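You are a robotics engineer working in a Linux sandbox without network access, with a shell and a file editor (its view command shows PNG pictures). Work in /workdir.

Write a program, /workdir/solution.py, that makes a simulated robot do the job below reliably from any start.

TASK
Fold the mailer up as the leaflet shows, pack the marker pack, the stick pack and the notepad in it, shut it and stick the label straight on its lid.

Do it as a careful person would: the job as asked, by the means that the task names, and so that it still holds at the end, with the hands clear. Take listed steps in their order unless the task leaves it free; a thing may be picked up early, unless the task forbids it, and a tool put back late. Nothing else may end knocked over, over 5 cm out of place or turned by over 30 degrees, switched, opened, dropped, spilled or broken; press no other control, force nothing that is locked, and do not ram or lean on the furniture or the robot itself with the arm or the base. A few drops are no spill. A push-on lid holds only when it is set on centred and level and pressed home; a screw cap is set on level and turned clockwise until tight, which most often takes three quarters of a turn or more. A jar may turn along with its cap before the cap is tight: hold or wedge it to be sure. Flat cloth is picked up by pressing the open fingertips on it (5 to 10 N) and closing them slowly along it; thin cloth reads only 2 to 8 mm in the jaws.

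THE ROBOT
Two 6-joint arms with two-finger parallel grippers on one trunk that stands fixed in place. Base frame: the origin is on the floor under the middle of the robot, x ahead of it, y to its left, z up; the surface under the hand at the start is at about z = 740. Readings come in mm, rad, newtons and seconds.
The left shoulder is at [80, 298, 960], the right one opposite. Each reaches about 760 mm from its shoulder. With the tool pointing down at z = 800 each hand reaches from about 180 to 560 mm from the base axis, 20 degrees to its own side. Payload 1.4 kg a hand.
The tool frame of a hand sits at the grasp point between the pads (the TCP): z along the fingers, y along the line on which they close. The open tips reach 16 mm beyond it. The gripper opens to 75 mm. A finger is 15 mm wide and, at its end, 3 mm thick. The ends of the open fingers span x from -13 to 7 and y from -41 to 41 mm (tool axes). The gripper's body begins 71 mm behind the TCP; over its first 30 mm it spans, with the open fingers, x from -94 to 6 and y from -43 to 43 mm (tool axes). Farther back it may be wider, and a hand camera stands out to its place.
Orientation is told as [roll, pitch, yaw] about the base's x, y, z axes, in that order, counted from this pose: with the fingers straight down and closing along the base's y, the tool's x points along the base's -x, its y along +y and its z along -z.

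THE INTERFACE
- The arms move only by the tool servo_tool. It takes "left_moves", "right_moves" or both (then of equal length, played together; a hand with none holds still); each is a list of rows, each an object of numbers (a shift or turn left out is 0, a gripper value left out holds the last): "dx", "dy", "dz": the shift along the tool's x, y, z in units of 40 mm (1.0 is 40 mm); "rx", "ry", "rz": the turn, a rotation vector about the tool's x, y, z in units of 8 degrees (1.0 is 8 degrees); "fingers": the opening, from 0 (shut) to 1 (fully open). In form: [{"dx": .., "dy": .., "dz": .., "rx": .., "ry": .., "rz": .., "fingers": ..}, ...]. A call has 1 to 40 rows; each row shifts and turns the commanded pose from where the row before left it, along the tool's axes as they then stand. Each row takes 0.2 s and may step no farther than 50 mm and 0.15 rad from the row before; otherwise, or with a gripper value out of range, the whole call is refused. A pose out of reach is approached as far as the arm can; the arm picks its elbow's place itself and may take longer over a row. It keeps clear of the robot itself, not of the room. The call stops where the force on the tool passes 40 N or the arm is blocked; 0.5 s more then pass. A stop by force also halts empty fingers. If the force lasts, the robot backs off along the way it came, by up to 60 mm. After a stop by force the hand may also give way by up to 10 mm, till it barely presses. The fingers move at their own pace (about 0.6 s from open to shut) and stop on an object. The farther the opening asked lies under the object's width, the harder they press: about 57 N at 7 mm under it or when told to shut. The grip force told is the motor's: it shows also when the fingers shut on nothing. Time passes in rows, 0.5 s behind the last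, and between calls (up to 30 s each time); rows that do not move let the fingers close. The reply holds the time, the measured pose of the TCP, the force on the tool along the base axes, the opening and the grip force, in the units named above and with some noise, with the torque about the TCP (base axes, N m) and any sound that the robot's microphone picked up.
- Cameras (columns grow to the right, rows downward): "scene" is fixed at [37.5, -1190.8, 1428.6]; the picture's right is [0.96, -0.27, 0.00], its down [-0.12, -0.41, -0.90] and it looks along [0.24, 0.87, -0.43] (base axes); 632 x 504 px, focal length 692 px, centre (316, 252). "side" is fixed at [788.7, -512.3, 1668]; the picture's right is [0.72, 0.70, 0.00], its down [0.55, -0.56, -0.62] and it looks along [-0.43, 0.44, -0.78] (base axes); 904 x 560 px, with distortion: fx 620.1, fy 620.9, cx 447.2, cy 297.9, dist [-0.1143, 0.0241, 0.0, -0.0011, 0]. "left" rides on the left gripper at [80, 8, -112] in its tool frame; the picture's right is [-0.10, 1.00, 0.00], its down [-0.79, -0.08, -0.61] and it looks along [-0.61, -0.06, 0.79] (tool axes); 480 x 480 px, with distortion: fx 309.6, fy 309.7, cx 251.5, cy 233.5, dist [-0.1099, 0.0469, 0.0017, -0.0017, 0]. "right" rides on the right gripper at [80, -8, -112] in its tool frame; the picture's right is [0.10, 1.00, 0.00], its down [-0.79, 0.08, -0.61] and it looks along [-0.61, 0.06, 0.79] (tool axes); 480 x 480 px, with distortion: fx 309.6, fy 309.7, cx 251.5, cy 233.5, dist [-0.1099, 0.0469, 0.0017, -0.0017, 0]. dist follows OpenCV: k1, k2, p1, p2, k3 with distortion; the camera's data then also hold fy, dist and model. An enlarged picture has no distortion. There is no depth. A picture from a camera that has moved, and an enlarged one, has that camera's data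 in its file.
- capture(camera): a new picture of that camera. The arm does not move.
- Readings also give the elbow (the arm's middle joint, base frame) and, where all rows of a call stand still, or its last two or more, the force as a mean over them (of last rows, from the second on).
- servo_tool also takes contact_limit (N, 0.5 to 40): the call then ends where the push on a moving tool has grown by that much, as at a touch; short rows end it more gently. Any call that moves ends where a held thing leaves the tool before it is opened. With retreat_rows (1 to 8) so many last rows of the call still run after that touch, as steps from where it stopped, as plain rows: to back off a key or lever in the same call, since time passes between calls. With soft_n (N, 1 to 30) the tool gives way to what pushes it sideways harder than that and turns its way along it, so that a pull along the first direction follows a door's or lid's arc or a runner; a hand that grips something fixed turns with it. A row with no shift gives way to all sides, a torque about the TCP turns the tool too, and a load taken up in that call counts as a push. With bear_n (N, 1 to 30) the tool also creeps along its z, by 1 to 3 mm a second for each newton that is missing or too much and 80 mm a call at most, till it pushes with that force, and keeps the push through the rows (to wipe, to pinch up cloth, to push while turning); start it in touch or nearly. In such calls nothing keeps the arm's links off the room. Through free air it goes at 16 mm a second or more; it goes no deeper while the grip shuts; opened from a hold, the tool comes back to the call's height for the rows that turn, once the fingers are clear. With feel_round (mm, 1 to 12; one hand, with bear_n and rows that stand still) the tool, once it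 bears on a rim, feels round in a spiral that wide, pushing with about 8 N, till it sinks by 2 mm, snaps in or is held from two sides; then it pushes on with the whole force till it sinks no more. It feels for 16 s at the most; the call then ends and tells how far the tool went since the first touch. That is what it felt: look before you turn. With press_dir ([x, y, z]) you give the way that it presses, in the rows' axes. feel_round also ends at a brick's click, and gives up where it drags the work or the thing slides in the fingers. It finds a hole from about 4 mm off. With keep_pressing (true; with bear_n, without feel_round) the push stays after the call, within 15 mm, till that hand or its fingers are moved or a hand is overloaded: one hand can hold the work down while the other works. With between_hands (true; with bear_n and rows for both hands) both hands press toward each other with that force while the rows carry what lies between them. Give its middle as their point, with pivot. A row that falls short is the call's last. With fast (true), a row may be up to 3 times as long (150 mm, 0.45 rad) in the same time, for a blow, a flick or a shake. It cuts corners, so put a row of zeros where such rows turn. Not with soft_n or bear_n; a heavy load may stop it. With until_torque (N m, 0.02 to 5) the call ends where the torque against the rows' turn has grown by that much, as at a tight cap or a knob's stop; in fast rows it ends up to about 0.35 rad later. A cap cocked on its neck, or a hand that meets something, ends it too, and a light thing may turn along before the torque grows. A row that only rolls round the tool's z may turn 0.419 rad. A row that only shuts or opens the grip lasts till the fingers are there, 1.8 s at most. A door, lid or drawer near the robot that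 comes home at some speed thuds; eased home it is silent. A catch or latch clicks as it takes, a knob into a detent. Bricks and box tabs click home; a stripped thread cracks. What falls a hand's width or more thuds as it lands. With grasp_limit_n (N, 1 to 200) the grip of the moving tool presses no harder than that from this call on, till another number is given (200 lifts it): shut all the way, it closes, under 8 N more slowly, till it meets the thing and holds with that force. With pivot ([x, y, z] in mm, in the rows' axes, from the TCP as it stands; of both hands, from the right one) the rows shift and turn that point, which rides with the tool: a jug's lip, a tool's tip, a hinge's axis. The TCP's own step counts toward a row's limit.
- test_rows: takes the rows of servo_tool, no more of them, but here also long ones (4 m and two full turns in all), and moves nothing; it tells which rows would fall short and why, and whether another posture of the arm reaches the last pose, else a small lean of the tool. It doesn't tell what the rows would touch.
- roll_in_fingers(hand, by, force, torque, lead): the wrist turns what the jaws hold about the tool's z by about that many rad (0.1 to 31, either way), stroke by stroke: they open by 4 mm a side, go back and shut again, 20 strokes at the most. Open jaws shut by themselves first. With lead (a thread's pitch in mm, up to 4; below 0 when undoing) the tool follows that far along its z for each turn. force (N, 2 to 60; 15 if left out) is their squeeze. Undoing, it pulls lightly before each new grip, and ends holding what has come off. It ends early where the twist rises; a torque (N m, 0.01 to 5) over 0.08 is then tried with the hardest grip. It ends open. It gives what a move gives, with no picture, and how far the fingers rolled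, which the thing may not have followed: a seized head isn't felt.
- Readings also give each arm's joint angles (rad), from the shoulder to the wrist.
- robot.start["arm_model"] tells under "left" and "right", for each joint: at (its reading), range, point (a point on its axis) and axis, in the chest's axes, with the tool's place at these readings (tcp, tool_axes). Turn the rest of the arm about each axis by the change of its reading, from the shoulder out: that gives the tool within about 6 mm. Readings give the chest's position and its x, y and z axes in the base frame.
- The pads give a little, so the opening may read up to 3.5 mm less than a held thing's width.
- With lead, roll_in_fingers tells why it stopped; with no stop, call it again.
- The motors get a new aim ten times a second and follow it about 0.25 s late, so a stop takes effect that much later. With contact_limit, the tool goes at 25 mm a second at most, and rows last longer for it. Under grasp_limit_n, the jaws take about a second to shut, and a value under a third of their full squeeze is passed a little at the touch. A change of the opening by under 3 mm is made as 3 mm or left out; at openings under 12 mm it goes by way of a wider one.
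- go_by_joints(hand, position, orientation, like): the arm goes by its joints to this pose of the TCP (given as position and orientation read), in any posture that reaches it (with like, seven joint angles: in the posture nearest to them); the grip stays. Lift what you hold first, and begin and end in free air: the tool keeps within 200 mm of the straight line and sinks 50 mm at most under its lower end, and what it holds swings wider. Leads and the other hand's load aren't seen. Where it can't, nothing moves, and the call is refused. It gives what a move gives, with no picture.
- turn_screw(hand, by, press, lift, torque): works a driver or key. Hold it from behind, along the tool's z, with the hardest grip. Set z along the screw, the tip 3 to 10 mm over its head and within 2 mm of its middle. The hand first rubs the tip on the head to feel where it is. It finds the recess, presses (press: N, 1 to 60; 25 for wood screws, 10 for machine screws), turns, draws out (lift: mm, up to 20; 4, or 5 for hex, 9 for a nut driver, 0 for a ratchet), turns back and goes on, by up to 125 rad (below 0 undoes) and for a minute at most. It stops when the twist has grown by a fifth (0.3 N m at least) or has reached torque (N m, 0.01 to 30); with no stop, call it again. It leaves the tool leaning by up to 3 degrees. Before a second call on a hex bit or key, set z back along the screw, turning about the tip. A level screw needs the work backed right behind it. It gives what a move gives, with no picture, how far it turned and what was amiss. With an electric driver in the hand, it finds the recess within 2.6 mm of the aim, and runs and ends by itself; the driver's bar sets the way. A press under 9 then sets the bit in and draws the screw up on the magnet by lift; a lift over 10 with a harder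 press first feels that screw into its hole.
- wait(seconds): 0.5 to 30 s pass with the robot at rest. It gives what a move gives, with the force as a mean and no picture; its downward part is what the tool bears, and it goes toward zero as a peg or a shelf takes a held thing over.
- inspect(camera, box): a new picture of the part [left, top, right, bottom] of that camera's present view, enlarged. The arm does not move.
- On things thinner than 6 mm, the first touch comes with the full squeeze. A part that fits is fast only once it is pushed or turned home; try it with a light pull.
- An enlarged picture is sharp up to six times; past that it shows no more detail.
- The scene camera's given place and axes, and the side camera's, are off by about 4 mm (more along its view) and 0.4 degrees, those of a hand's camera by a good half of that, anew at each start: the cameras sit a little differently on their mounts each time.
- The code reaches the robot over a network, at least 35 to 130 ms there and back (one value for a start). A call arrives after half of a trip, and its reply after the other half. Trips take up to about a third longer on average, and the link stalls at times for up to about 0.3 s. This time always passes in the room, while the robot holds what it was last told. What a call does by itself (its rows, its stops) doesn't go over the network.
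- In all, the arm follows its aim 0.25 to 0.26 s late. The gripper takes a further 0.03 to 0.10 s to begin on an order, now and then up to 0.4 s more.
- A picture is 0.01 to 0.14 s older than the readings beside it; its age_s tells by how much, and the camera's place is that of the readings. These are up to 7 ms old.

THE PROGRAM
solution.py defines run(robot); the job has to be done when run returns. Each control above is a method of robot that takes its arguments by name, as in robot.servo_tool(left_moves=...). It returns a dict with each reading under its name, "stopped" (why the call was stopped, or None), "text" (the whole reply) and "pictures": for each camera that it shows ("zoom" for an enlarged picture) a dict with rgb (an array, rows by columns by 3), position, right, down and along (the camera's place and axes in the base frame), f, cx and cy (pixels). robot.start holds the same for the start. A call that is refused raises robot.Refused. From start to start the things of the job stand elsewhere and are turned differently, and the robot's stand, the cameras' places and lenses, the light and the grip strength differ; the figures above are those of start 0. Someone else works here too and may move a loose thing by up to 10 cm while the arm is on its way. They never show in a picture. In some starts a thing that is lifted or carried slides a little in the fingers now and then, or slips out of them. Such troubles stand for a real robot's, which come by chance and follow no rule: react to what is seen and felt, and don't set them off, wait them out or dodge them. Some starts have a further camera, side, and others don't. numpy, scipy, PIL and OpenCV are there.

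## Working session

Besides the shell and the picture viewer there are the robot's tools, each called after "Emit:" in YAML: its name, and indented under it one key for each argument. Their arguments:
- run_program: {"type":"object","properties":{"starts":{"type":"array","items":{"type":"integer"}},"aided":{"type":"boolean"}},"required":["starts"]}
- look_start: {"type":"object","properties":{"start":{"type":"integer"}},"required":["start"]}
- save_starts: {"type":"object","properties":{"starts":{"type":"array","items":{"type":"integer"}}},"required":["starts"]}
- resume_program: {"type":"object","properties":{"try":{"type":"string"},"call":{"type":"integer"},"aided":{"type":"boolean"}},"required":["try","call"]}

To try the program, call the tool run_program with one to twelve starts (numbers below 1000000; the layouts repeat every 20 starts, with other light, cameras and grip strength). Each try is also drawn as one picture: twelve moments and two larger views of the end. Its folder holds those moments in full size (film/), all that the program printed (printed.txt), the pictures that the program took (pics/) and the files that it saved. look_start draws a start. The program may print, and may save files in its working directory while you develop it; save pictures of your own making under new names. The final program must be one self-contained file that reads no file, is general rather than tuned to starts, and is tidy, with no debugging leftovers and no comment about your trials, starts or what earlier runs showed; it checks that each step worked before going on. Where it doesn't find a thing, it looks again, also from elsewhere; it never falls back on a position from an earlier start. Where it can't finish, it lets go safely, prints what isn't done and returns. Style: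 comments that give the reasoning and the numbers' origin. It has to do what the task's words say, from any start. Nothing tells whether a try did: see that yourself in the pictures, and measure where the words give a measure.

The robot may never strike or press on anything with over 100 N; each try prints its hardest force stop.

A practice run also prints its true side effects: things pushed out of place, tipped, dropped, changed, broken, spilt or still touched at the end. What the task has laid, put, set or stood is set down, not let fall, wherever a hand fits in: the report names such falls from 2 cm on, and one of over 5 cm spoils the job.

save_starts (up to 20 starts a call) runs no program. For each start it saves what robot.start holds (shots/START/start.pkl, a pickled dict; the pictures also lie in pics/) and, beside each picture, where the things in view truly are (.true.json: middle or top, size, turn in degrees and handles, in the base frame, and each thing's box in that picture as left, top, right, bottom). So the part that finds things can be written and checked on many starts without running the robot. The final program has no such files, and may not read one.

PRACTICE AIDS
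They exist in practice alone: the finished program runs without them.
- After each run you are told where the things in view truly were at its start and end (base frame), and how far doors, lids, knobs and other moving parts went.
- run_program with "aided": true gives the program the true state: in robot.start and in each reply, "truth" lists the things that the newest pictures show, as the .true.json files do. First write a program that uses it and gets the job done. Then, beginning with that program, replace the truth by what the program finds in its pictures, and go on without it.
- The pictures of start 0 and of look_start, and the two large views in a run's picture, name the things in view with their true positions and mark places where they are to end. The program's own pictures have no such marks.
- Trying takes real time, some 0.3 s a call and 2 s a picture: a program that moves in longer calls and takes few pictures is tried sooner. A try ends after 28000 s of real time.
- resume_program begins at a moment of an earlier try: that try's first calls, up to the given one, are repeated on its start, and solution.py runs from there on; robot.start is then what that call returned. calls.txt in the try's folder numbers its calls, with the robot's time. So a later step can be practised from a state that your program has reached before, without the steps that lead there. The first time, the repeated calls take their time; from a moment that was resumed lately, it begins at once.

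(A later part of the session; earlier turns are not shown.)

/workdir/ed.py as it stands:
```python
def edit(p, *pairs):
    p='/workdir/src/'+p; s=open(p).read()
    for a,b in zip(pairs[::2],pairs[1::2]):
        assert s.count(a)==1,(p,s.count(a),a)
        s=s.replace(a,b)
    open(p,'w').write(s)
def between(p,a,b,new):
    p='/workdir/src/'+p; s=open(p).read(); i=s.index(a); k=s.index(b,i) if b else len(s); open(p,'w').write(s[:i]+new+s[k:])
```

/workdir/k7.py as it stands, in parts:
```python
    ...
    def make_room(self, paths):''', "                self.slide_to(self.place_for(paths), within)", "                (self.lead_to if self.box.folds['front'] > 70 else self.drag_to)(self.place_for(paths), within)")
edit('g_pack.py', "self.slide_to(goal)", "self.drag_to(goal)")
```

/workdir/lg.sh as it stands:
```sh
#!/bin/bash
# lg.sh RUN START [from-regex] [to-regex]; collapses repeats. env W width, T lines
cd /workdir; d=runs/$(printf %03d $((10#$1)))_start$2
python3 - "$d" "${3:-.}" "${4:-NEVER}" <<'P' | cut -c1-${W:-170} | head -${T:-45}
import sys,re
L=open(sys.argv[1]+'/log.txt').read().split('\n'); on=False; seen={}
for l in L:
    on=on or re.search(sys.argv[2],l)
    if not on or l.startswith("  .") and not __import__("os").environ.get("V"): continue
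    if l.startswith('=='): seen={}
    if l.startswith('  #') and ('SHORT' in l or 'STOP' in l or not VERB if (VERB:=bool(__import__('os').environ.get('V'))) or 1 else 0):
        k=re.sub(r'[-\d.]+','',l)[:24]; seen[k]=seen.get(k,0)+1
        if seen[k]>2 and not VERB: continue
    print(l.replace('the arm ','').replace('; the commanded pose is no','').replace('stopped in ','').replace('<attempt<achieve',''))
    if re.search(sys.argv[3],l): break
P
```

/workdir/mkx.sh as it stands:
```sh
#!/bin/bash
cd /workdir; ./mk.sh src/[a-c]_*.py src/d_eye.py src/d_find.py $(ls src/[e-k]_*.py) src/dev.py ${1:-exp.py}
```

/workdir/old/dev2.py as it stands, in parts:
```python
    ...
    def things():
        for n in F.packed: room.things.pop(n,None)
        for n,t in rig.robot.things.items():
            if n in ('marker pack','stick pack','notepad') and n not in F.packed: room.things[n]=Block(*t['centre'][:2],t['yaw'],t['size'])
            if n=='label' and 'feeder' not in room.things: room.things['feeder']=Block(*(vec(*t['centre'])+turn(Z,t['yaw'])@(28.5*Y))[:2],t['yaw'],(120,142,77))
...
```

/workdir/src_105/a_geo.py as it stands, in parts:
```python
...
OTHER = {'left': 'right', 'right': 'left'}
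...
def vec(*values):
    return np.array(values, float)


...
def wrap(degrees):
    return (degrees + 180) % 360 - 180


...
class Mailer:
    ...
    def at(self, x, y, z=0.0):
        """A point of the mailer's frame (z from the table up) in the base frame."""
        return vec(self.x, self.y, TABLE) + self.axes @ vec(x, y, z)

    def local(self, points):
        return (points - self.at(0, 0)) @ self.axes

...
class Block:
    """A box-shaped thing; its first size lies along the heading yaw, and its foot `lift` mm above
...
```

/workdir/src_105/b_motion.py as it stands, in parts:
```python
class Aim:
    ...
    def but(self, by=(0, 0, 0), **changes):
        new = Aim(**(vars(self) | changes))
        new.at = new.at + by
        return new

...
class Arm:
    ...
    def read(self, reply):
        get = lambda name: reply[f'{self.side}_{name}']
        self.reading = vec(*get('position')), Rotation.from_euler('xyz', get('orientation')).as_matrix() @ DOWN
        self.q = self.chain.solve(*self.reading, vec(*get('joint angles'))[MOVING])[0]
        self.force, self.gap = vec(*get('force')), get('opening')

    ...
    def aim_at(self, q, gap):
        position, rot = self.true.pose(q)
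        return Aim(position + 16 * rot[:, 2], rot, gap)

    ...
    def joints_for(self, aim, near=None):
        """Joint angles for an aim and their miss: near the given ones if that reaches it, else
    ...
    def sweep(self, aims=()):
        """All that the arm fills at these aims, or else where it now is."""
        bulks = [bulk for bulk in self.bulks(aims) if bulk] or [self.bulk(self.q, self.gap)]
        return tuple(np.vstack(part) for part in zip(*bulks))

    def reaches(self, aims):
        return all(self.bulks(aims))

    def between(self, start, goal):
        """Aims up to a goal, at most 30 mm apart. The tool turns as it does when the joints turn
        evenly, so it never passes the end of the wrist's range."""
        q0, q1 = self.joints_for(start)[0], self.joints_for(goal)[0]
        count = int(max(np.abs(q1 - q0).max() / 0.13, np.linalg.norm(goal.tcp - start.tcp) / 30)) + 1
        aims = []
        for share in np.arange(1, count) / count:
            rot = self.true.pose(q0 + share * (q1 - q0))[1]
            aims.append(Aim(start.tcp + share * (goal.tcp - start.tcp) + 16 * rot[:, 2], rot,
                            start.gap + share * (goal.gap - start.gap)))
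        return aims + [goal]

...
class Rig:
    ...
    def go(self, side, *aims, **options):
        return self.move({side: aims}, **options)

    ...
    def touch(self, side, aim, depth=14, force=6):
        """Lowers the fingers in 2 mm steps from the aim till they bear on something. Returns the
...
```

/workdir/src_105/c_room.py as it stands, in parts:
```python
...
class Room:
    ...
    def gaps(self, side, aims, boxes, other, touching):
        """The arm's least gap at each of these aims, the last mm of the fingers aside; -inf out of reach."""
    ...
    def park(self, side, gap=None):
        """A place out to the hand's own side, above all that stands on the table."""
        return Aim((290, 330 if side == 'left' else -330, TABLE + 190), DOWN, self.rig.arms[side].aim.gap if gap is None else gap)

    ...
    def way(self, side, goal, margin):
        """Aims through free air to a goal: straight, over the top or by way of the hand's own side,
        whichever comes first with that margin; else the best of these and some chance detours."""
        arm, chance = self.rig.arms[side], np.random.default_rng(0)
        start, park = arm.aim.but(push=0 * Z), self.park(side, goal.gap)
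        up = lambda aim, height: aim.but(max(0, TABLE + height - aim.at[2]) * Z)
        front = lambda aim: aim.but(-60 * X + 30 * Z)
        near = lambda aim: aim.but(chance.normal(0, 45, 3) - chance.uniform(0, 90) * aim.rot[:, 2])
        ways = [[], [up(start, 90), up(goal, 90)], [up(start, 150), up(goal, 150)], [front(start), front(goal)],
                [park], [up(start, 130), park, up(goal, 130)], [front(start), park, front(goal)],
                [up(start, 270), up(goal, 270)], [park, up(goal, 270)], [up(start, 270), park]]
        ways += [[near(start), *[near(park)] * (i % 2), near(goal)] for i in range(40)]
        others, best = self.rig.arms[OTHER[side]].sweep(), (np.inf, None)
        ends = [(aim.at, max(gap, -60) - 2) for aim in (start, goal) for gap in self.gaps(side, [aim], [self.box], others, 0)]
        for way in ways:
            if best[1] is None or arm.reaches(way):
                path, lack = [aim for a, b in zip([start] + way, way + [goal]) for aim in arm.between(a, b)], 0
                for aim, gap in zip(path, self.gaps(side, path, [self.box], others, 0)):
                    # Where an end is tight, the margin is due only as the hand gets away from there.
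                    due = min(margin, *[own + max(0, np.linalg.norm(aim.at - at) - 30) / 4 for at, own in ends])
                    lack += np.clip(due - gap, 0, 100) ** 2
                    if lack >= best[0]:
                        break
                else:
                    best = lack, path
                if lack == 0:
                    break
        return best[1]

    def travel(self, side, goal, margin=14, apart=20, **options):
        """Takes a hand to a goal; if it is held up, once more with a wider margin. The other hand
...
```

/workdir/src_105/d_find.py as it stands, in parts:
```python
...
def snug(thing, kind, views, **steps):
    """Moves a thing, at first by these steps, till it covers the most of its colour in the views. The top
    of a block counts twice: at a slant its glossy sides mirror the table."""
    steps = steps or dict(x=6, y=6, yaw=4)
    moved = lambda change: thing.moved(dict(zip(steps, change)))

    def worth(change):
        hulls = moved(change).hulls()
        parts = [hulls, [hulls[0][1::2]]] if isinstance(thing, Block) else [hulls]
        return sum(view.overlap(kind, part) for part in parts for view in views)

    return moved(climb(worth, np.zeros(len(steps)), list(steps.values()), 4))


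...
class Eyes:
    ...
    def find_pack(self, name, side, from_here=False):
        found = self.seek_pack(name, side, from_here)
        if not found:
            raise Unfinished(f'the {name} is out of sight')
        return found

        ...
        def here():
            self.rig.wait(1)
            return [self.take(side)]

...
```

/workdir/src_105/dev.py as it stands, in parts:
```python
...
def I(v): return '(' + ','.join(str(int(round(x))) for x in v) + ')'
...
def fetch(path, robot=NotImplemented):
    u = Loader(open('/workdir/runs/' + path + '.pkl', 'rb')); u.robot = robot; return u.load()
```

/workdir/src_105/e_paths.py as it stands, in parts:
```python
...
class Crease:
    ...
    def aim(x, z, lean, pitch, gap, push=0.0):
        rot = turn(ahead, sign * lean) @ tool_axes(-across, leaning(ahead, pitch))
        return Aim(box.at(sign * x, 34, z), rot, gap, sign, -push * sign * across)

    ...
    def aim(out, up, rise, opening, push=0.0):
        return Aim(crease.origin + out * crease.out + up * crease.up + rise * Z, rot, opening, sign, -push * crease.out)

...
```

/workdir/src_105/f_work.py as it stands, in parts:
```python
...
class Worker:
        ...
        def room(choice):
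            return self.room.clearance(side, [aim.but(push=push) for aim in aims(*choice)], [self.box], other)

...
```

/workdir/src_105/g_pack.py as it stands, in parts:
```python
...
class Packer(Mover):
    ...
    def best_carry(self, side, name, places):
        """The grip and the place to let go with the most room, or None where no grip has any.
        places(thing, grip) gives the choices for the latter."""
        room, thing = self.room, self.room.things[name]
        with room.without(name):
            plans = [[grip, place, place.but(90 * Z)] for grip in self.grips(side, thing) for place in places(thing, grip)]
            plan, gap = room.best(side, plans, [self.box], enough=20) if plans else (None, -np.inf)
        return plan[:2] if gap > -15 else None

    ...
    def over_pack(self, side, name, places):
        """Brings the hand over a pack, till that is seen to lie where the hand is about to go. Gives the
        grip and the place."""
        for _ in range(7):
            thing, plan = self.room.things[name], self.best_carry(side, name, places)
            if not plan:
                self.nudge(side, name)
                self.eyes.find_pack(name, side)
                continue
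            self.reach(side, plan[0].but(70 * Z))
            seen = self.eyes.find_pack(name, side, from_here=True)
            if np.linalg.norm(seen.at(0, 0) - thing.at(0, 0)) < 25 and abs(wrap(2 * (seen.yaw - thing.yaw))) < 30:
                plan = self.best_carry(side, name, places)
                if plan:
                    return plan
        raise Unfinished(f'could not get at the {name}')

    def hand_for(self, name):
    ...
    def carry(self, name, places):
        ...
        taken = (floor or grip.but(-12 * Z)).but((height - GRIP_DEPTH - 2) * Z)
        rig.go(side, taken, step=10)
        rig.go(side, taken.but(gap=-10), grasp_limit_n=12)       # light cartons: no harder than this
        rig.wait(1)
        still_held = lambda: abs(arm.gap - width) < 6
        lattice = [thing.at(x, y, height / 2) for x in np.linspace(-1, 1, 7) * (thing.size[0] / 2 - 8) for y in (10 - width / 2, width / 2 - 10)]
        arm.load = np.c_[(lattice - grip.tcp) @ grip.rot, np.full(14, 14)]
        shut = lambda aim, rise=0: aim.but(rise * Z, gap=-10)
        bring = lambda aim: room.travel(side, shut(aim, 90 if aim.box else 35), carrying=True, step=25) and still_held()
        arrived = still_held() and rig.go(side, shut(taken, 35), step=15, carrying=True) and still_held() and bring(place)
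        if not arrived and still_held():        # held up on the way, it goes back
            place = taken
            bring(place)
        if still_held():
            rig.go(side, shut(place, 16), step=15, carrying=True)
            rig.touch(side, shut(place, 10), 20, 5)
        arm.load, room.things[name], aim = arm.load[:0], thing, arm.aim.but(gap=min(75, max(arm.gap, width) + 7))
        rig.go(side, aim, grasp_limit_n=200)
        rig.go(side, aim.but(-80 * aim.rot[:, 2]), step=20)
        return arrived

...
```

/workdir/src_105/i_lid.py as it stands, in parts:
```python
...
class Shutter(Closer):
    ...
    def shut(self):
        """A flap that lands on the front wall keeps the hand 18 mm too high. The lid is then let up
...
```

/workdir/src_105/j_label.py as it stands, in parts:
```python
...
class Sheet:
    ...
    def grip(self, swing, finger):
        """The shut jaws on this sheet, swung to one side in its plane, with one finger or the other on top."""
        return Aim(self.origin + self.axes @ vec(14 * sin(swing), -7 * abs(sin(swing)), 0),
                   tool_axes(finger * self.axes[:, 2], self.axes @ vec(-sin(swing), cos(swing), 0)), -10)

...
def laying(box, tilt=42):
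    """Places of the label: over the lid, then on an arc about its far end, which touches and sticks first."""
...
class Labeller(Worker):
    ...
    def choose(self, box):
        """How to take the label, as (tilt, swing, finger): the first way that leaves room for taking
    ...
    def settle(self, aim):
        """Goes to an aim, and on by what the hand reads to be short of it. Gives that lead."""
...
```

View /workdir/v/a.png

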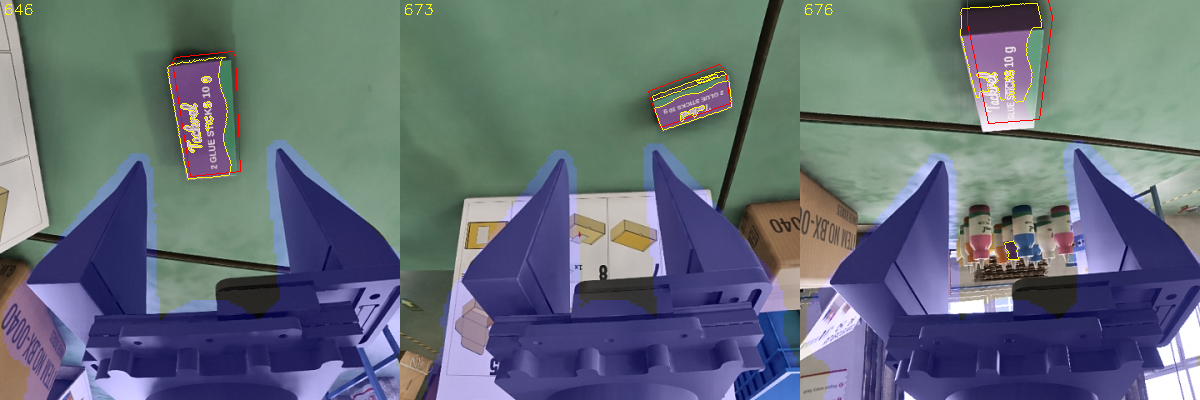

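```bash
cd /workdir && export OMP_NUM_THREADS=1; cat > e1.py <<'E'
exec(open('ed.py').read())
edit('d_find.py', '''The top
    of a block counts twice: at a slant its glossy sides mirror the table."""''', '''The top
    of a block counts twice, as its sides lie in shade."""''')
edit('g_pack.py', "return plan[:2] if gap > -15 else None", "return plan[:2] if gap > -8 else None     # the spheres are some 8 mm bigger than the hand",
'''            seen = self.eyes.find_pack(name, side, from_here=True)
            if np.linalg.norm(seen.at(0, 0) - thing.at(0, 0)) < 25 and abs(wrap(2 * (seen.yaw - thing.yaw))) < 30:
                plan = self.best_carry(side, name, places)
''', '''            seen = self.eyes.find_pack(name, side, from_here=True)
            along, across, _ = thing.local(seen.at(0, 0))
            if plan[0].rot[2, 2] > -0.99 and abs(along) < 45:       # a leaning hand sees the pack's far end in glare
                along, self.room.things[name] = 0, Block(*thing.at(0, across)[:2], seen.yaw, thing.size)
            if np.hypot(along, across) < 25 and abs(wrap(2 * (seen.yaw - thing.yaw))) < 30:
                plan = self.best_carry(side, name, places)
''')
between('g_pack.py', "        bring = lambda aim: room.travel(", "        arm.load, room.things[name], aim =", '''
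        def bring(aim):
            """Tells whether the pack stands there; where the hand is stopped 2 cm too high, it rises again."""
            above = shut(aim, 90 if aim.box else 35)
            if not (room.travel(side, above, carrying=True, step=25) and still_held()):
                return False
            if rig.go(side, shut(aim, 16), step=15, carrying=True):
                rig.touch(side, shut(aim, 10), 20, 5)
            if arm.here().at[2] > aim.at[2] + 20 and still_held():
                rig.go(side, above, step=15, carrying=True)
                return False
            return True

        arrived = still_held() and rig.go(side, shut(taken, 35), step=15, carrying=True) and still_held() and bring(place)
        if not arrived and still_held():
            bring(taken)
''')
E
python3 e1.py; sed -n 84,125p src/g_pack.py;  V=1 T=16 W=170 ./lg.sh 105 111 '#17[6-9]' '#19[0-9]'; V=1 T=9 W=170 ./lg.sh 105 111 '#29[6-9]' '#30[4-9]';  V=1 T=7 W=170 ./lg.sh 105 110 '#64[2-5]' '#65[0-9]'
```

```text
            if np.hypot(along, across) < 25 and abs(wrap(2 * (seen.yaw - thing.yaw))) < 30:
                plan = self.best_carry(side, name, places)
                if plan:
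                    return plan
        raise Unfinished(f'could not get at the {name}')

    def hand_for(self, name):
        return 'left' if self.room.things[name].y > -60 else 'right'

    def carry(self, name, places):
        """Takes a pack and sets it down at one of the places. Tells whether it got there."""
        rig, room = self.rig, self.room
        side = self.hand_for(name)
        arm, (grip, place) = rig.arms[side], self.over_pack(side, name, places)
        self.reach(side, grip.but(35 * Z))
        thing = room.things.pop(name)
        _, width, height = thing.size
        # Far from the blank the hand's height is known to 10 mm only, so the tips feel for the table.
        floor = rig.touch(side, grip.but(4 * Z), 24)
        if floor and floor.at[2] > TABLE + height - 4:      # a finger stands on a pack
            rig.go(side, grip.but(70 * Z), step=20)
            room.things[name] = thing
            return False
        taken = (floor or grip.but(-12 * Z)).but((height - GRIP_DEPTH - 2) * Z)
        rig.go(side, taken, step=10)
        rig.go(side, taken.but(gap=-10), grasp_limit_n=12)       # light cartons: no harder than this
        rig.wait(1)
        still_held = lambda: abs(arm.gap - width) < 6
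        lattice = [thing.at(x, y, height / 2) for x in np.linspace(-1, 1, 7) * (thing.size[0] / 2 - 8) for y in (10 - width / 2, width / 2 - 10)]
        arm.load = np.c_[(lattice - grip.tcp) @ grip.rot, np.full(14, 14)]
        shut = lambda aim, rise=0: aim.but(rise * Z, gap=-10)

        def bring(aim):
            """Tells whether the pack stands there; where the hand is stopped 2 cm too high, it rises again."""
            above = shut(aim, 90 if aim.box else 35)
            if not (room.travel(side, above, carrying=True, step=25) and still_held()):
                return False
            if rig.go(side, shut(aim, 16), step=15, carrying=True):
                rig.touch(side, shut(aim, 10), 20, 5)
            if arm.here().at[2] > aim.at[2] + 20 and still_held():
                rig.go(side, above, step=15, carrying=True)
                return False
 #177 look3 [400,32,-92] e(-1,2)-0.4 sh0.88 front=11-0
  .#178 travel l(-85,-141,9) e(-5,-3,-1) F(0,0,2) o44    > 
  #179 attempt l(-78,-34,42) e(2,0,1) F(-1,-5,4) o44 r(4,38,-8) e(-9,15,-10) F(0,3,27) o0  IK179  > front=128
  .#180 attempt l(-78,-28,38) e(2,-4,-2) F(-2,-7,5) o44    > front=135 frontE-=-1
  .#181 attempt l(-79,-24,33) e(1,-3,-1) F(-2,-8,13) o44    > front=141 frontE-=-11
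  .#182 attempt l(-79,-20,28) e(1,-2,-2) F(-1,-11,16) o44    > front=147 frontE-=-26
  #184 STOP: row 4 (right hand): the force on the tool passed its limit at 43 N (the readings are from
  #184 attempt l(-78,-23,33) e(2,63,-63) F(-2,-4,3) o44 r(-2,45,4) e(-16,22,2) F(2,2,8) o0  IK179  > at=(405,35,-92,0) front=141 frontE-=-25
  #185 let_go r(5,43,14) e(-9,20,-18) F(-2,3,-4) o0  IK4  > at=(401,35,-94,0) front=142
  #186 SHORT right hand : row 2 (row 2: would meet the other arm; short by 12.0 mm and 0.052 rad) travel<make_way<travel<take_from {'l': '(37,34,105,31,94,-61)', 'r': '(2
  #187 travel r(51,14,35) e(-316,110,-155) F(-2,7,-2) o0 HANDS-17   > frontE+=-25
  .#189 travel r(368,-97,191) e(1,0,1) F(0,3,0) o0    > at=(402,33,-94,0) front=141
  .#190 travel l(-16,-95,226) e(0,-2,0) F(1,2,1) o44    > at=(426,28,-97,0) front=90
 #297 look4 [364,28,-90] e(-1,2)-0.2 sh0.93 backE-=96+1
== be- done, call 297, 603s real, cpu 53, clock 546
  .#298 travel r(360,-78,191) e(1,-3,1) F(0,3,1) o0    > 
  .#299 travel l(-137,33,25) e(3,3,-3) F(-1,-3,1) o0    > 
  #300 STOP: row 2 (left hand): the force on the tool passed its limit at 40 N (the readings are from 
  #300 press l(-138,28,3) e(2,-2,3) F(0,0,0) o0    > 
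  .#301 press l(-139,28,1) e(1,-2,-2) F(0,1,20) o0    > 
  .#302 press l(-140,28,0) e(0,-2,-1) F(0,-2,27) o0    > 
  .#303 travel r(171,87,20) e(0,-3,0) F(2,-4,0) o75    > 
  .#642 bear r(104,34,19) e(3,0,-6) F(-1,2,19) o9    > top+=62 inner+=118
  .#643 bear r(104,34,18) e(3,0,-6) F(1,0,23) o9    > top+=63 inner+=116
  .#644 bear r(104,33,16) e(4,-1,-6) F(0,0,24) o9    > top+=64
  .#645 seat r(103,30,15) e(2,-4,-7) F(-7,10,16) o9   heard: click, click > at=(393,50,-88,0) back=89 top+=94 inner+=86
  #646 STOP: row 1 (left hand): the force on the tool passed its limit at 40 N (the readings are from 
  .#647 after_stop l(-23,-3,1) e(-3,-3,-3) F(1,0,15) o0    > top+=93
  #647 seat r(97,35,21) e(-3,1,-1) F(-1,1,5) o17    > 
```

```bash
cd /workdir && cat src/j_label.py;  V=1 T=16 W=170 ./lg.sh 105 111 '#88[3-9]' '#89[8-9]'
```

```text
# ------------------------------------------------------------------ the label

LID = 66.0                  # height of the shut lid's top
LABEL_PLACE = 20.0          # the label's middle along the mailer's x, as the leaflet shows it
FREE_END = 71.0             # what is left of the label beyond the jaws
TAB = LABEL[1] / 3          # the end that juts out from the feeder bends up over this length


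class Sheet:
    """The label in the jaws. Its frame lies in the gripped end, where that leaves the jaws; the
    rest droops."""

    def __init__(self, origin, axes, droop=7.0):
        self.origin, self.axes, self.droop = origin, axes, droop

    def moved(self, changes):
        x, y, yaw, droop = (changes.get(name, 0) for name in (*POSE, 'droop'))
        return Sheet(self.origin + self.axes @ vec(x, y, 0), self.axes @ turn(Z, yaw), self.droop + droop)

    def hulls(self):
        ends = self.axes @ turn(X, -self.droop) @ Y * FREE_END, self.axes @ Y * (FREE_END - LABEL[1])
        return [np.array([self.origin + x * self.axes[:, 0] + y for x in (-30, 30) for y in (0 * Z, end)]) for end in ends]

    def grip(self, swing, finger):
        """The shut jaws on this sheet, swung to one side in its plane, with one finger or the other on top."""
        return Aim(self.origin + self.axes @ vec(14 * sin(swing), -7 * abs(sin(swing)), 0),
                   tool_axes(finger * self.axes[:, 2], self.axes @ vec(-sin(swing), cos(swing), 0)), -10)

    def takes(self, aim, to):
        """Where an aim that holds this sheet has to go to bring it to another's place."""
        rot = to.axes @ self.axes.T
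        return aim.but(at=to.origin + rot @ (aim.at - self.origin), rot=rot @ aim.rot)


def picking(label, tilt, swing, finger):
    """The lower pad passes the label's end and lifts it on its arc till it lies flat on the pad. The
    label bends only about its short axis, so the pads stay parallel to that. The upper finger has
    to stay above the feeder, which limits how deep the lower one goes."""
    axes, gap = label.axes @ turn(X, -tilt), min(75, 28 / cos(tilt))
    held, deepest = LABEL[1] - FREE_END, min(18, gap * cos(tilt) - 5) / sin(tilt)

    def aim(angle, beyond):
        end = label.at(0, -TAB / 2 - TAB * cos(angle), FEEDER[2] + TAB * sin(angle))
        return Sheet(end + beyond * axes[:, 1], axes).grip(swing, finger).but(gap=gap, finger=-finger)

    arc = [aim(share * tilt, min(deepest, 18) * (1 - share) + held * share) for share in np.linspace(0, 1, 5)]
    start = arc[0].but(-6 * finger * arc[0].rot[:, 1])
    return [start.but(-45 * start.rot[:, 2]), start, *arc]


def laying(box, tilt=42):
    """Places of the label: over the lid, then on an arc about its far end, which touches and sticks first."""
    def place(angle, rise=0):
        reach = np.interp(angle, (8, tilt), (FREE_END - 3, FREE_END - 1))
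        return Sheet(box.at(LABEL_PLACE, LABEL[1] / 2 - reach * cos(angle), LID + rise + reach * sin(angle)), box.axes @ turn(X, -tilt))

    return [place(tilt + 7, 25), *[place(angle) for angle in np.linspace(tilt + 7, 7, 5)]]


class Labeller(Worker):
    side = 'right'

    def lay_aims(self, box, swing, finger):
        over, *_, down = (sheet.grip(swing, finger).but(gap=14) for sheet in laying(box))
        return [over, down, down.but(-35 * box.axes[:, 1] + 8 * Z)]

    def choose(self, box):
        """How to take the label, as (tilt, swing, finger): the first way that leaves room for taking
        it and for laying it on this mailer, else the one with the most."""
        room, best = self.room, (-np.inf, None)
        for tilt, swing, finger in itertools.product((45, 35, 55, 25, 65, 72, 80), (0, 15, -15, 30, -30), (-1, 1)):
            path = picking(self.eyes.label, tilt, swing, finger)
            gap = room.clearance(self.side, [*path[:2], path[-1], path[-1].but(80 * Z)], [box], floor=best[0])
            if gap > best[0]:
                gap = min(gap, max(room.clearance(self.side, self.lay_aims(box, swing, finger), [box]), -100))
                best = max(best, (gap, (tilt, swing, finger)), key=lambda own: own[0])
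            if gap > 4:
                break
        if best[1] is None:
            raise Unfinished('the label is out of reach')
        return best[1]

    def needs(self, place):
        """What gives, for a mailer near this place, the aims that must have room to lay the label."""
        shut = Mailer(*place, dict.fromkeys(PANELS, 90.0))
        _, swing, finger = self.choose(shut)
        return lambda box: self.lay_aims(box, swing, finger)

    def settle(self, aim):
        """Goes to an aim, and on by what the hand reads to be short of it. Gives that lead."""
        arm, lead = self.rig.arms[self.side], np.zeros(3)
        for _ in range(2):
            self.rig.go(self.side, aim.but(lead), step=8)
            self.rig.wait(0.5)
            lead = lead + np.clip(aim.at - arm.here(aim.finger).at, -6, 6)
        self.rig.go(self.side, aim.but(lead), step=8)
        return lead

    def views_of(self, target, side, places):
        """Pictures from the first two of these (heading, slope) that a hand can take up."""
        views, other = [], self.rig.arms[OTHER[side]].sweep()
        for heading, slope in places:
            aims = [[view_aim(target, -SIGN[side] * heading, slope, far, roll)] for roll in (0, 30, -30) for far in (290, 340, 400)]
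            if len(views) < 2:
                (aim,), space = self.room.best(side, aims, [self.box], other, enough=15, touching=0)
                views += [self.eyes.take_from(side, aim)] if space > 10 else []
        return views

    def views_from_above(self, target):
        self.room.travel(OTHER[self.side], self.room.park(OTHER[self.side]))
        return self.views_of(target, self.side, ((0, 75), (-40, 65), (40, 65), (0, 55), (-30, 48), (70, 65)))

    def on_feeder(self, within):
        """Looks for the label within so many mm of its last place."""
        place = self.eyes.label.at(0, 0, FEEDER[2])
        return self.eyes.find_label(self.views_from_above(place), np.linalg.norm((MAP - place)[..., :2], axis=-1) < within)

    def pick(self):
        """Takes the label off the feeder. Gives how it is gripped, as (swing, finger)."""
        rig, room, eyes, side = self.rig, self.room, self.eyes, self.side
        way = self.choose(self.box)
        room.travel(side, picking(eyes.label, *way)[0], margin=10)
        rig.wait(1)
        # Seen from here, the label shows where it is for this very posture of the arm.
        label = snug(eyes.label, 'label', [eyes.take(side)], x=2, y=2, yaw=1)
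        path = picking(label if np.hypot(label.x - eyes.label.x, label.y - eyes.label.y) < 12 else eyes.label, *way)
        lead = self.settle(path[0])
        path = [aim.but(lead) for aim in path]
        rig.go(side, path[1], step=8)
        rig.go(side, *path[2:], step=3)
        rig.go(side, path[-1].but(gap=14), step=3)
        rig.go(side, path[-1].but(gap=-10), grasp_limit_n=200)
        rig.wait(1)
        rig.go(side, *[path[-1].but(rise * Z, gap=-10) for rise in (15, 85)], step=6, carrying=True)
        return way[1:]

    def in_hand(self, swing, finger):
        """Gives the label in the jaws, the hand's place for that, and whether the other hand's pictures
        show it. Where they do not, it is taken to lie as it was gripped."""
        self.rig.wait(1)
        here, grip = self.rig.arms[self.side].here().but(gap=-10), Sheet(0 * Z, np.eye(3)).grip(swing, finger)
        gripped = Sheet(here.at - here.rot @ grip.rot.T @ grip.at, here.rot @ grip.rot.T)
        views = self.views_of(gripped.hulls()[0].mean(0), OTHER[self.side], itertools.product((-110, -90, -130, -60, -30), (55, 72, 40)))
        sheet = snug(gripped, 'label', views, x=4, y=4, yaw=5, droop=6)
        corners, shares = sheet.hulls()[0], np.linspace(0.1, 0.9, 9)
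        inside = corners[0] + shares[:, None, None] * (corners[1] - corners[0]) + shares[:, None] * (corners[2] - corners[0])
        seen = bool(views) and evidence(views, 'label', inside).mean() > -0.2 and np.linalg.norm(sheet.origin - gripped.origin) < 20
        return sheet if seen else gripped, here, seen

    def fetch(self):
        """Brings the label over the lid. Gives how it is gripped, where it is, and the hand's place for that."""
        arm, side = self.rig.arms[self.side], self.side
        if not self.on_feeder(160):
            raise Unfinished('the label is out of sight')
        for _ in range(3):
            way, gone = self.pick(), False
            for _ in range(2):
                over = laying(self.box)[0]
                grip = over.grip(*way)
                arm.load = np.array([[*(corner - grip.tcp) @ grip.rot, 12] for corner in over.hulls()[0]])
                self.room.travel(side, grip, step=25, carrying=True)
                self.holding[side] = arm.aim
                self.look()
                sheet, grip, seen = self.in_hand(*way)
                if seen or gone:
                    arm.load = arm.load[:0]
                    return way, sheet, grip
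                del self.holding[side]
                gone = not self.on_feeder(25)
                if not gone:
                    break
            arm.load = arm.load[:0]
        raise Unfinished('could not take the label')

    def stick(self):
        rig, room, side, other = self.rig, self.room, self.side, OTHER[self.side]
        arm, (way, sheet, grip) = rig.arms[side], self.fetch()
        path = [sheet.takes(grip, place) for place in laying(self.box)]
        (press,), space = self.fingertip(other, [[self.box.at(x, y, LID)] for x, y in ((LABEL_PLACE, 10), (0, 25), (-60, 10))], path[-1:], -12 * Z)
        room.travel(other, room.park(other, 0))
        lead = self.settle(path[0])
        rig.go(side, *[aim.but(lead) for aim in path[1:]], step=6, carrying=True)
        # The jaws would drag the mailer along by the label's glue, so the other hand presses on it first.
        self.holding[side] = arm.aim
        if space > 0 and room.travel(other, press.but(30 * Z)):
            self.press({other: press}, 12)
        aim = arm.aim.but(gap=0).seen_from(-way[1]).but(gap=14)
        rig.go(side, aim, step=8)
        rig.go(side, *[aim.but(-far * self.box.axes[:, 1] + far / 10 * Z) for far in (8, 16, 30, 45)], step=6)
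        del self.holding[side]
        self.let_go(*list(self.holding))
        self.stand_clear()

    def on_lid(self):
        self.look()
        box = self.box
        views = self.views_from_above(box.at(0, 0, LID))
        label = find_block(views, 'label', LABEL, LID, Block(box.x, box.y, box.yaw, (207, 129, LID)).flat_gap(MAP) == 0)
        if not label:
            raise Unfinished('the label is not on the lid')
        return Block(label.x, label.y, box.yaw + wrap(2 * (label.yaw - box.yaw)) / 2, LABEL, LID)

    def check(self):
        """Looks the finished mailer over."""
        label = self.on_lid()
        off, askew = np.linalg.norm(label.at(0, 0) - self.box.at(LABEL_PLACE, 0)), abs(label.yaw - self.box.yaw)
        print(f'The label is {off:.0f} mm from its place and {askew:.0f} degrees askew.')
        self.look({'lid': 90})
        if self.box.folds['lid'] < 84:
            raise Unfinished('the lid has come open')

    def smooth(self):
        """Presses the label down all along, with the open fingertips."""
        label, side = self.on_lid(), self.side
        across, ahead, _ = label.axes.T
        plans = [[Aim(label.at(0, y, LID), tool_axes(-across, leaning(ahead, pitch)), 36, push=-12 * Z) for y in (32, 0, -32)]
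                 for pitch in (10, 20, 30, 40)]
        for aim in self.room.best(side, plans, [self.box], enough=10)[0]:
            self.room.travel(side, aim.but(20 * Z, push=0 * Z))
            self.press({side: aim.but(push=0 * Z)}, 12)
            self.rig.wait(1)
            self.let_go(side)
  .#884 travel l(-42,40,246) e(-3,-2,-3) F(-1,0,1) o26    > L=(449,3,863,-78,46,833,894)
  .#887 travel l(-9,16,258) e(-5,-4,-3) F(-5,-3,-4) o26    > L=(449,2,863,-78,46,832,893)
  #890 SHORT left hand : row 15 (row 15: would meet the other arm; short by 13.0 mm and 0.087 rad) travel<stick<see_through<drive {'l': '(28,18,85,70,91,-45)', 'r': '(61,
  #891 travel l(-153,-8,217) e(181,61,27) F(4,4,3) o14 HANDS-7   > L=(447,4,862,-78,46,832,893)
  .#893 travel l(-333,-72,190) e(2,-3,0) F(1,0,1) o0    > L=(448,3,862,-78,46,832,893)
  .#894 settle r(13,-8,150) e(0,1,1) F(5,-3,1) o0    > L=(446,0,866,-80,46,835,897)
  .#896 settle r(14,-10,149) e(2,-1,2) F(5,-3,0) o0    > L=(445,-1,866,-80,47,834,897)
  .#898 settle r(12,-9,149) e(2,-2,2) F(5,-2,0) o0    > L=(445,0,865,-80,47,834,897)
```

```bash
cd /workdir && export OMP_NUM_THREADS=1; cat > q2.py <<'E'
exec(open('vis.py').read())
for run,n in (('105_start111',889),('105_start117',1021)):
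    rig,room,eyes,spy=fetch(run+'/cp_shut'); lab=Labeller(rig,room,eyes)
    v=[v for v in fetch(run+'/rec') if v.n==n][0]
    L,R=rig.arms['left'],rig.arms['right']
    L.q=L.wanted=v.q; L.aim=L.aim_at(v.q,26); L.gap=26
    way=lab.choose(room.box)[1:]; g=laying(room.box)[0].grip(*way)
    R.q=R.wanted=R.joints_for(g)[0]; R.aim=g; R.gap=0
    print(I(np.degrees(L.q)),I(np.degrees(R.q)),I(L.aim.at), np.degrees(L.error[:6]),np.degrees(R.error[:6]))
    for m in (14,34):
        path=room.way('left',room.park('left',0),m); o=R.sweep()
        print(m,[round(x) for x in room.gaps('left',path,[room.box],o,0)],[I(a.at) for a in path[::3]])
E
python3 q2.py; grep -E "#(890|1022) SHORT" runs/105_start11[17]/log.txt | sed 's/.*{/{/'
```

```text
(43,36,51,83,94,-100) (61,49,73,51,145,-27) (441,33,998) [ 0.3 -0.5  0.2  1.1  1.4  4.1] [-0.2  0.1 -0.3  3.1 -0.6 -2.4]
14 [34, 22, 12, 6, -5, -13, -9, -17, -13, -5, 9, 23, 42, 63, 70, 78, 88, 99, 89, 82, 78, 75] ['(447,30,988)', '(416,96,975)', '(385,163,961)', '(354,229,948)', '(323,295,935)', '(342,322,948)', '(351,328,956)', '(290,330,930)']
34 [34, 22, 12, 6, -5, -13, -9, -17, -13, -5, 9, 23, 42, 63, 70, 78, 88, 99, 89, 82, 78, 75] ['(447,30,988)', '(416,96,975)', '(385,163,961)', '(354,229,948)', '(323,295,935)', '(342,322,948)', '(351,328,956)', '(290,330,930)']
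(43,39,44,86,97,-95) (60,48,74,48,144,-31) (448,30,1001) [-0.5  0.1  0.3  1.2 -3.5 -1. ] [-0.1  0.   0.4  1.2 -0.1 -2.8]
14 [25, 16, 20, 17, 7, 3, -4, -9, -10, -13, -17, -16, -8, 8, 24, 40, 48, 60, 73] ['(450,17,981)', '(435,43,962)', '(408,101,962)', '(382,158,963)', '(356,215,963)', '(329,272,964)', '(290,330,930)']
34 [25, 16, 20, 17, 7, 3, -4, -9, -10, -13, -17, -16, -8, 8, 24, 40, 48, 60, 73] ['(450,17,981)', '(435,43,962)', '(408,101,962)', '(382,158,963)', '(356,215,963)', '(329,272,964)', '(290,330,930)']
{'l': '(28,18,85,70,91,-45)', 'r': '(61,49,73,50,145,-28)'}
{'l': '(31,20,81,73,95,-43)', 'r': '(60,48,75,47,144,-32)'}
```

```bash
cd /workdir && export OMP_NUM_THREADS=1; cat > e1.py <<'E'
exec(open('ed.py').read())
edit('c_room.py', '''        ways += [[near(start), *[near(park)] * (i % 2), near(goal)] for i in range(40)]
''', '''        ways += [[near(start), *[near(park)] * (i % 2), near(goal)] for i in range(40)]
        ways += [[end.but(at=(start.at + goal.at) / 2 + chance.normal((0, 0, 40), 70))] for end in (start, goal) * 20]
''')
edit('b_motion.py', "q0, q1 = self.joints_for(start)[0], self.joints_for(goal)[0]", "q0, q1 = (self.joints_for(aim, self.wanted)[0] for aim in (start, goal))")
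edit('j_label.py', '''                if seen or gone:
                    arm.load''', '''                if seen or gone:
                    self.room.travel(OTHER[side], self.room.park(OTHER[side], 0))
                    arm.load''', '''        room.travel(other, room.park(other, 0))
        lead = self.settle(path[0])''', '''        lead = self.settle(path[0])''')
E
python3 e1.py; time python3 q2.py
```

```text
(43,36,51,83,94,-100) (61,49,73,51,145,-27) (441,33,998) [ 0.3 -0.5  0.2  1.1  1.4  4.1] [-0.2  0.1 -0.3  3.1 -0.6 -2.4]
14 [32, 27, 23, 22, 17, 12, 9, 4, -1, -3, -3, 0, 6, 3, 2, 4, 5, 15, 23, 38, 56, 75] ['(437,43,996)', '(424,74,988)', '(412,105,980)', '(400,135,972)', '(387,166,964)', '(375,197,957)', '(333,263,943)', '(290,330,930)']
34 [32, 27, 23, 22, 17, 12, 9, 4, -1, -3, -3, 0, 6, 3, 2, 4, 5, 15, 23, 38, 56, 75] ['(437,43,996)', '(424,74,988)', '(412,105,980)', '(400,135,972)', '(387,166,964)', '(375,197,957)', '(333,263,943)', '(290,330,930)']
(43,39,44,86,97,-95) (60,48,74,48,144,-31) (448,30,1001) [-0.5  0.1  0.3  1.2 -3.5 -1. ] [-0.1  0.   0.4  1.2 -0.1 -2.8]
14 [25, 16, 20, 17, 7, 3, -4, -9, -10, -13, -17, -16, -8, 8, 24, 40, 48, 60, 73] ['(450,17,981)', '(435,43,962)', '(408,101,962)', '(382,158,963)', '(356,215,963)', '(329,272,964)', '(290,330,930)']
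34 [25, 16, 20, 17, 7, 3, -4, -9, -10, -13, -17, -16, -8, 8, 24, 40, 48, 60, 73] ['(450,17,981)', '(435,43,962)', '(408,101,962)', '(382,158,963)', '(356,215,963)', '(329,272,964)', '(290,330,930)']
real	0m5.853s
user	0m5.727s
sys	0m0.077s
```

```bash
cd /workdir && export OMP_NUM_THREADS=1; cat > q4.py <<'E'
exec(open('vis.py').read())
for run,n in (('105_start111',889),('105_start117',1021)):
    rig,room,eyes,spy=fetch(run+'/cp_shut'); lab=Labeller(rig,room,eyes)
    v=[v for v in fetch(run+'/rec') if v.n==n][0]
    L,R=rig.arms['left'],rig.arms['right']
    L.q=L.wanted=v.q; L.aim=L.aim_at(v.q,26); L.gap=26
    way=lab.choose(room.box)[1:]; g=laying(room.box)[0].grip(*way)
    R.q=R.wanted=R.joints_for(g)[0]; R.aim=g; R.gap=0; o=R.sweep(); goal=room.park('left',0)
    q0,q1=v.q,L.joints_for(goal)[0]; ch=np.random.default_rng(0); res=[]
    for i in range(60):
        d=ch.normal(0,1,6)*np.radians([8,12,12,15,15,25]); mid=L.aim_at((q0+q1)/2+d,0)
        if not L.reaches([mid]): continue
        path=L.between(L.aim,mid)+L.between(mid,goal)
        res.append((round(min(room.gaps('left',path,[room.box],o,0))),I(np.degrees(d)),I(mid.at)))
    print(*sorted(res)[::-1][:6],sep='\n')
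    for h in (330,380):
        mid=L.aim.but(at=vec(380,130,740+h)); print(h,L.reaches([mid]),round(min(room.gaps('left',L.between(L.aim,mid)+L.between(mid,goal),[room.box],o,0))))
E
python3 q4.py
```

```text
(38, '(2,-1,-14,-36,8,-7)', '(580,179,1139)')
(38, '(-5,9,-14,-22,10,19)', '(550,249,1005)')
(35, '(-11,3,-7,-15,-16,7)', '(499,236,991)')
(34, '(1,-7,-16,-21,8,25)', '(511,195,1139)')
(31, '(3,-4,-23,-2,-12,27)', '(438,145,1110)')
(31, '(-4,-12,-8,-22,18,40)', '(493,264,1130)')Traceback (most recent call last):
  File "/workdir/q4.py", line 17, in <module>
    mid=L.aim.but(at=vec(380,130,740+h)); print(h,L.reaches([mid]),round(min(room.gaps('left',L.between(L.aim,mid)+L.between(mid,goal),[room.box],o,0))))
                                                                   ~~~~~^^^^^^^^^^^^^^^^^^^^^^^^^^^^^^^^^^^^^^^^^^^^^^^^^^^^^^^^^^^^^^^^^^^^^^^^^^^^^^^^
OverflowError: cannot convert float infinity to integer
```

```bash
cd /workdir && export OMP_NUM_THREADS=1; cat > e1.py <<'E'
exec(open('ed.py').read())
edit('c_room.py', '''        ways += [[end.but(at=(start.at + goal.at) / 2 + chance.normal((0, 0, 40), 70))] for end in (start, goal) * 20]
''', '''        halfway = (arm.wanted + arm.joints_for(goal, arm.wanted)[0]) / 2
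        ways += [[arm.aim_at(chance.normal(halfway, np.radians([8, 12, 12, 20, 15, 25])), goal.gap)] for _ in range(50)]
''')
E
python3 e1.py; time python3 q2.py; V=1 T=8 W=150 ./lg.sh 105 105 '#57[5-7]' '#58[3-9]' ; T=30 ./lg.sh 105 104 'survey done' 'walls done' | cut -c1-110
```

```text
(43,36,51,83,94,-100) (61,49,73,51,145,-27) (441,33,998) [ 0.3 -0.5  0.2  1.1  1.4  4.1] [-0.2  0.1 -0.3  3.1 -0.6 -2.4]
14 [29, 34, 42, 55, 69, 82, 95, 111, 128, 135, 138, 140, 157, 152, 136, 117, 101, 91, 85, 83, 79, 74, 75] ['(441,49,1016)', '(442,100,1068)', '(443,151,1120)', '(444,203,1173)', '(431,246,1183)', '(389,272,1106)', '(347,297,1030)', '(304,322,955)']
34 [29, 34, 42, 55, 69, 82, 95, 111, 128, 135, 138, 140, 157, 152, 136, 117, 101, 91, 85, 83, 79, 74, 75] ['(441,49,1016)', '(442,100,1068)', '(443,151,1120)', '(444,203,1173)', '(431,246,1183)', '(389,272,1106)', '(347,297,1030)', '(304,322,955)']
(43,39,44,86,97,-95) (60,48,74,48,144,-31) (448,30,1001) [-0.5  0.1  0.3  1.2 -3.5 -1. ] [-0.1  0.   0.4  1.2 -0.1 -2.8]
14 [25, 16, 20, 17, 7, 3, -4, -9, -10, -13, -17, -16, -8, 8, 24, 40, 48, 60, 73] ['(450,17,981)', '(435,43,962)', '(408,101,962)', '(382,158,963)', '(356,215,963)', '(329,272,964)', '(290,330,930)']
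34 [25, 16, 20, 17, 7, 3, -4, -9, -10, -13, -17, -16, -8, 8, 24, 40, 48, 60, 73] ['(450,17,981)', '(435,43,962)', '(408,101,962)', '(382,158,963)', '(356,215,963)', '(329,272,964)', '(290,330,930)']
  .#576 roll l(-60,39,90) e(2,5,6) F(-3,-2,4) o60    > at=(406,70,-85,0) outer-=90 top-=18 inner-=53
  .#577 roll l(-68,40,43) e(2,6,5) F(-3,-1,3) o36    > at=(405,69,-85,0) outer-=88 top-=20 inner-=119
  #578 STOP: row 3 (left hand): the held thing left the toolw the measured o
  .#579 after_stop r(103,33,25) e(2,-6,-6) F(3,-7,24) o2    > at=(406,70,-85,0) backE+=90 outer-=90 top-=50 inner-=124
  .#580 move l(-91,40,35) e(3,6,6) F(-1,0,4) o12    > at=(406,69,-85,0) top-=51
  .#580 roll l(-91,40,35) e(3,6,6) F(-1,0,4) o12    > 
  .#581 roll l(-98,39,34) e(3,5,5) F(3,4,5) o9    > top-=55
  .#583 seat l(-98,40,35) e(3,6,6) F(1,2,3) o8    > top-=58 inner-=122
== survey done, call 110, 142s real, cpu 15, clock 158
 #113 notepad seen (233,398,76) err (-1,0,0) z9 t0
 #131 notepad seen (235,428,149) err (0,0,-1) z9 t0
 #139 look4 [413,218,-141] e(-2,0)+0.2 sh0.92 
 #156 look4 [319,136,-122] e(-3,1)-0.1 sh0.87 
 #173 look4 [336,138,-114] e(-1,1)-0.0 sh0.91 
 #190 look4 [339,137,-105] e(-2,1)+0.4 sh0.91 
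 #207 look4 [355,132,-96] e(-1,2)+0.1 sh0.93 
== lay done, call 207, 314s real, cpu 35, clock 302
 #225 look4 [338,149,-119] e(-2,1)+0.0 sh0.89 
 #242 look4 [439,128,-113] e(-1,1)-0.6 sh0.91 
 #259 look4 [430,134,-111] e(-1,1)-0.2 sh0.89 
 #284 look3 [431,136,-111] e(-1,2)-0.4 sh0.88 front=5-0
 #293 look4 [431,136,-111] e(-1,1)-0.4 sh0.90 front=5+0 frontE-=0-0 frontE+=0-0
 #317 look3 [433,139,-111] e(-1,2)-0.5 sh0.87 front=31+0
 #333 look4 [433,139,-111] e(-1,1)-0.5 sh0.89 front=90+1 frontE-=-26+0 frontE+=-26-0
== front done, call 333, 558s real, cpu 53, clock 498
 #356 look4 [434,140,-112] e(-1,1)+0.0 sh0.86 frontE-=89+1 front=90+1
== fe- done, call 356, 633s real, cpu 58, clock 556
 #372 look4 [372,120,-90] e(0,3)+0.1 sh0.91 
 #395 look4 [373,118,-89] e(0,2)-0.3 sh0.92 frontE+=90+1 front=89+1
== fe+ done, call 395, 746s real, cpu 68, clock 641
 #421 look3 [373,118,-89] e(-1,2)-0.3 sh0.87 backE-=10-1
 #434 look4 [373,119,-89] e(0,2)-0.3 sh0.89 backE-=94+1
== be- done, call 434, 827s real, cpu 74, clock 706
 #450 look4 [351,133,-97] e(-1,2)-0.4 sh0.91 
 #476 look3 [351,133,-97] e(-1,2)-0.3 sh0.91 backE+=11-0
 #489 look4 [351,133,-97] e(-1,3)-0.3 sh0.91 backE+=93+1
== be+ done, call 489, 955s real, cpu 83, clock 798
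 #513 look3 [351,134,-97] e(-1,1)-0.5 sh0.83 outer-=-0+0 top-=5+7 inner-=28-8
real	0m4.382s
user	0m4.344s
sys	0m0.036s
```

```bash
cd /workdir && export OMP_NUM_THREADS=1; sed -i "s/for run,n in (('105_start111',889),/for run,n in (/; s/('105_start117',1021)):/('105_start117',1021),):/; s/res.append((round(min(room.gaps('left',path,\[room.box\],o,0)))/res.append((round(max(-999,min(room.gaps('left',path,[room.box],o,0))))/; /for h in/,\$d; s/range(60)/range(200)/" q4.py; echo "    print(len(res), sum(r[0]>10 for r in res))" >> q4.py; python3 q4.py
```

```text
(45, '(2,-1,-14,-36,8,-7)', '(585,176,1144)')
(45, '(-9,-11,5,-48,-16,20)', '(560,199,1102)')
(45, '(-5,9,-14,-22,10,19)', '(556,248,1010)')
(43, '(-7,2,-7,-18,-17,7)', '(512,198,1011)')
(42, '(-11,3,-7,-15,-16,7)', '(506,235,996)')
(41, '(-3,1,-15,-4,-22,-14)', '(475,164,1049)')
160 82
```

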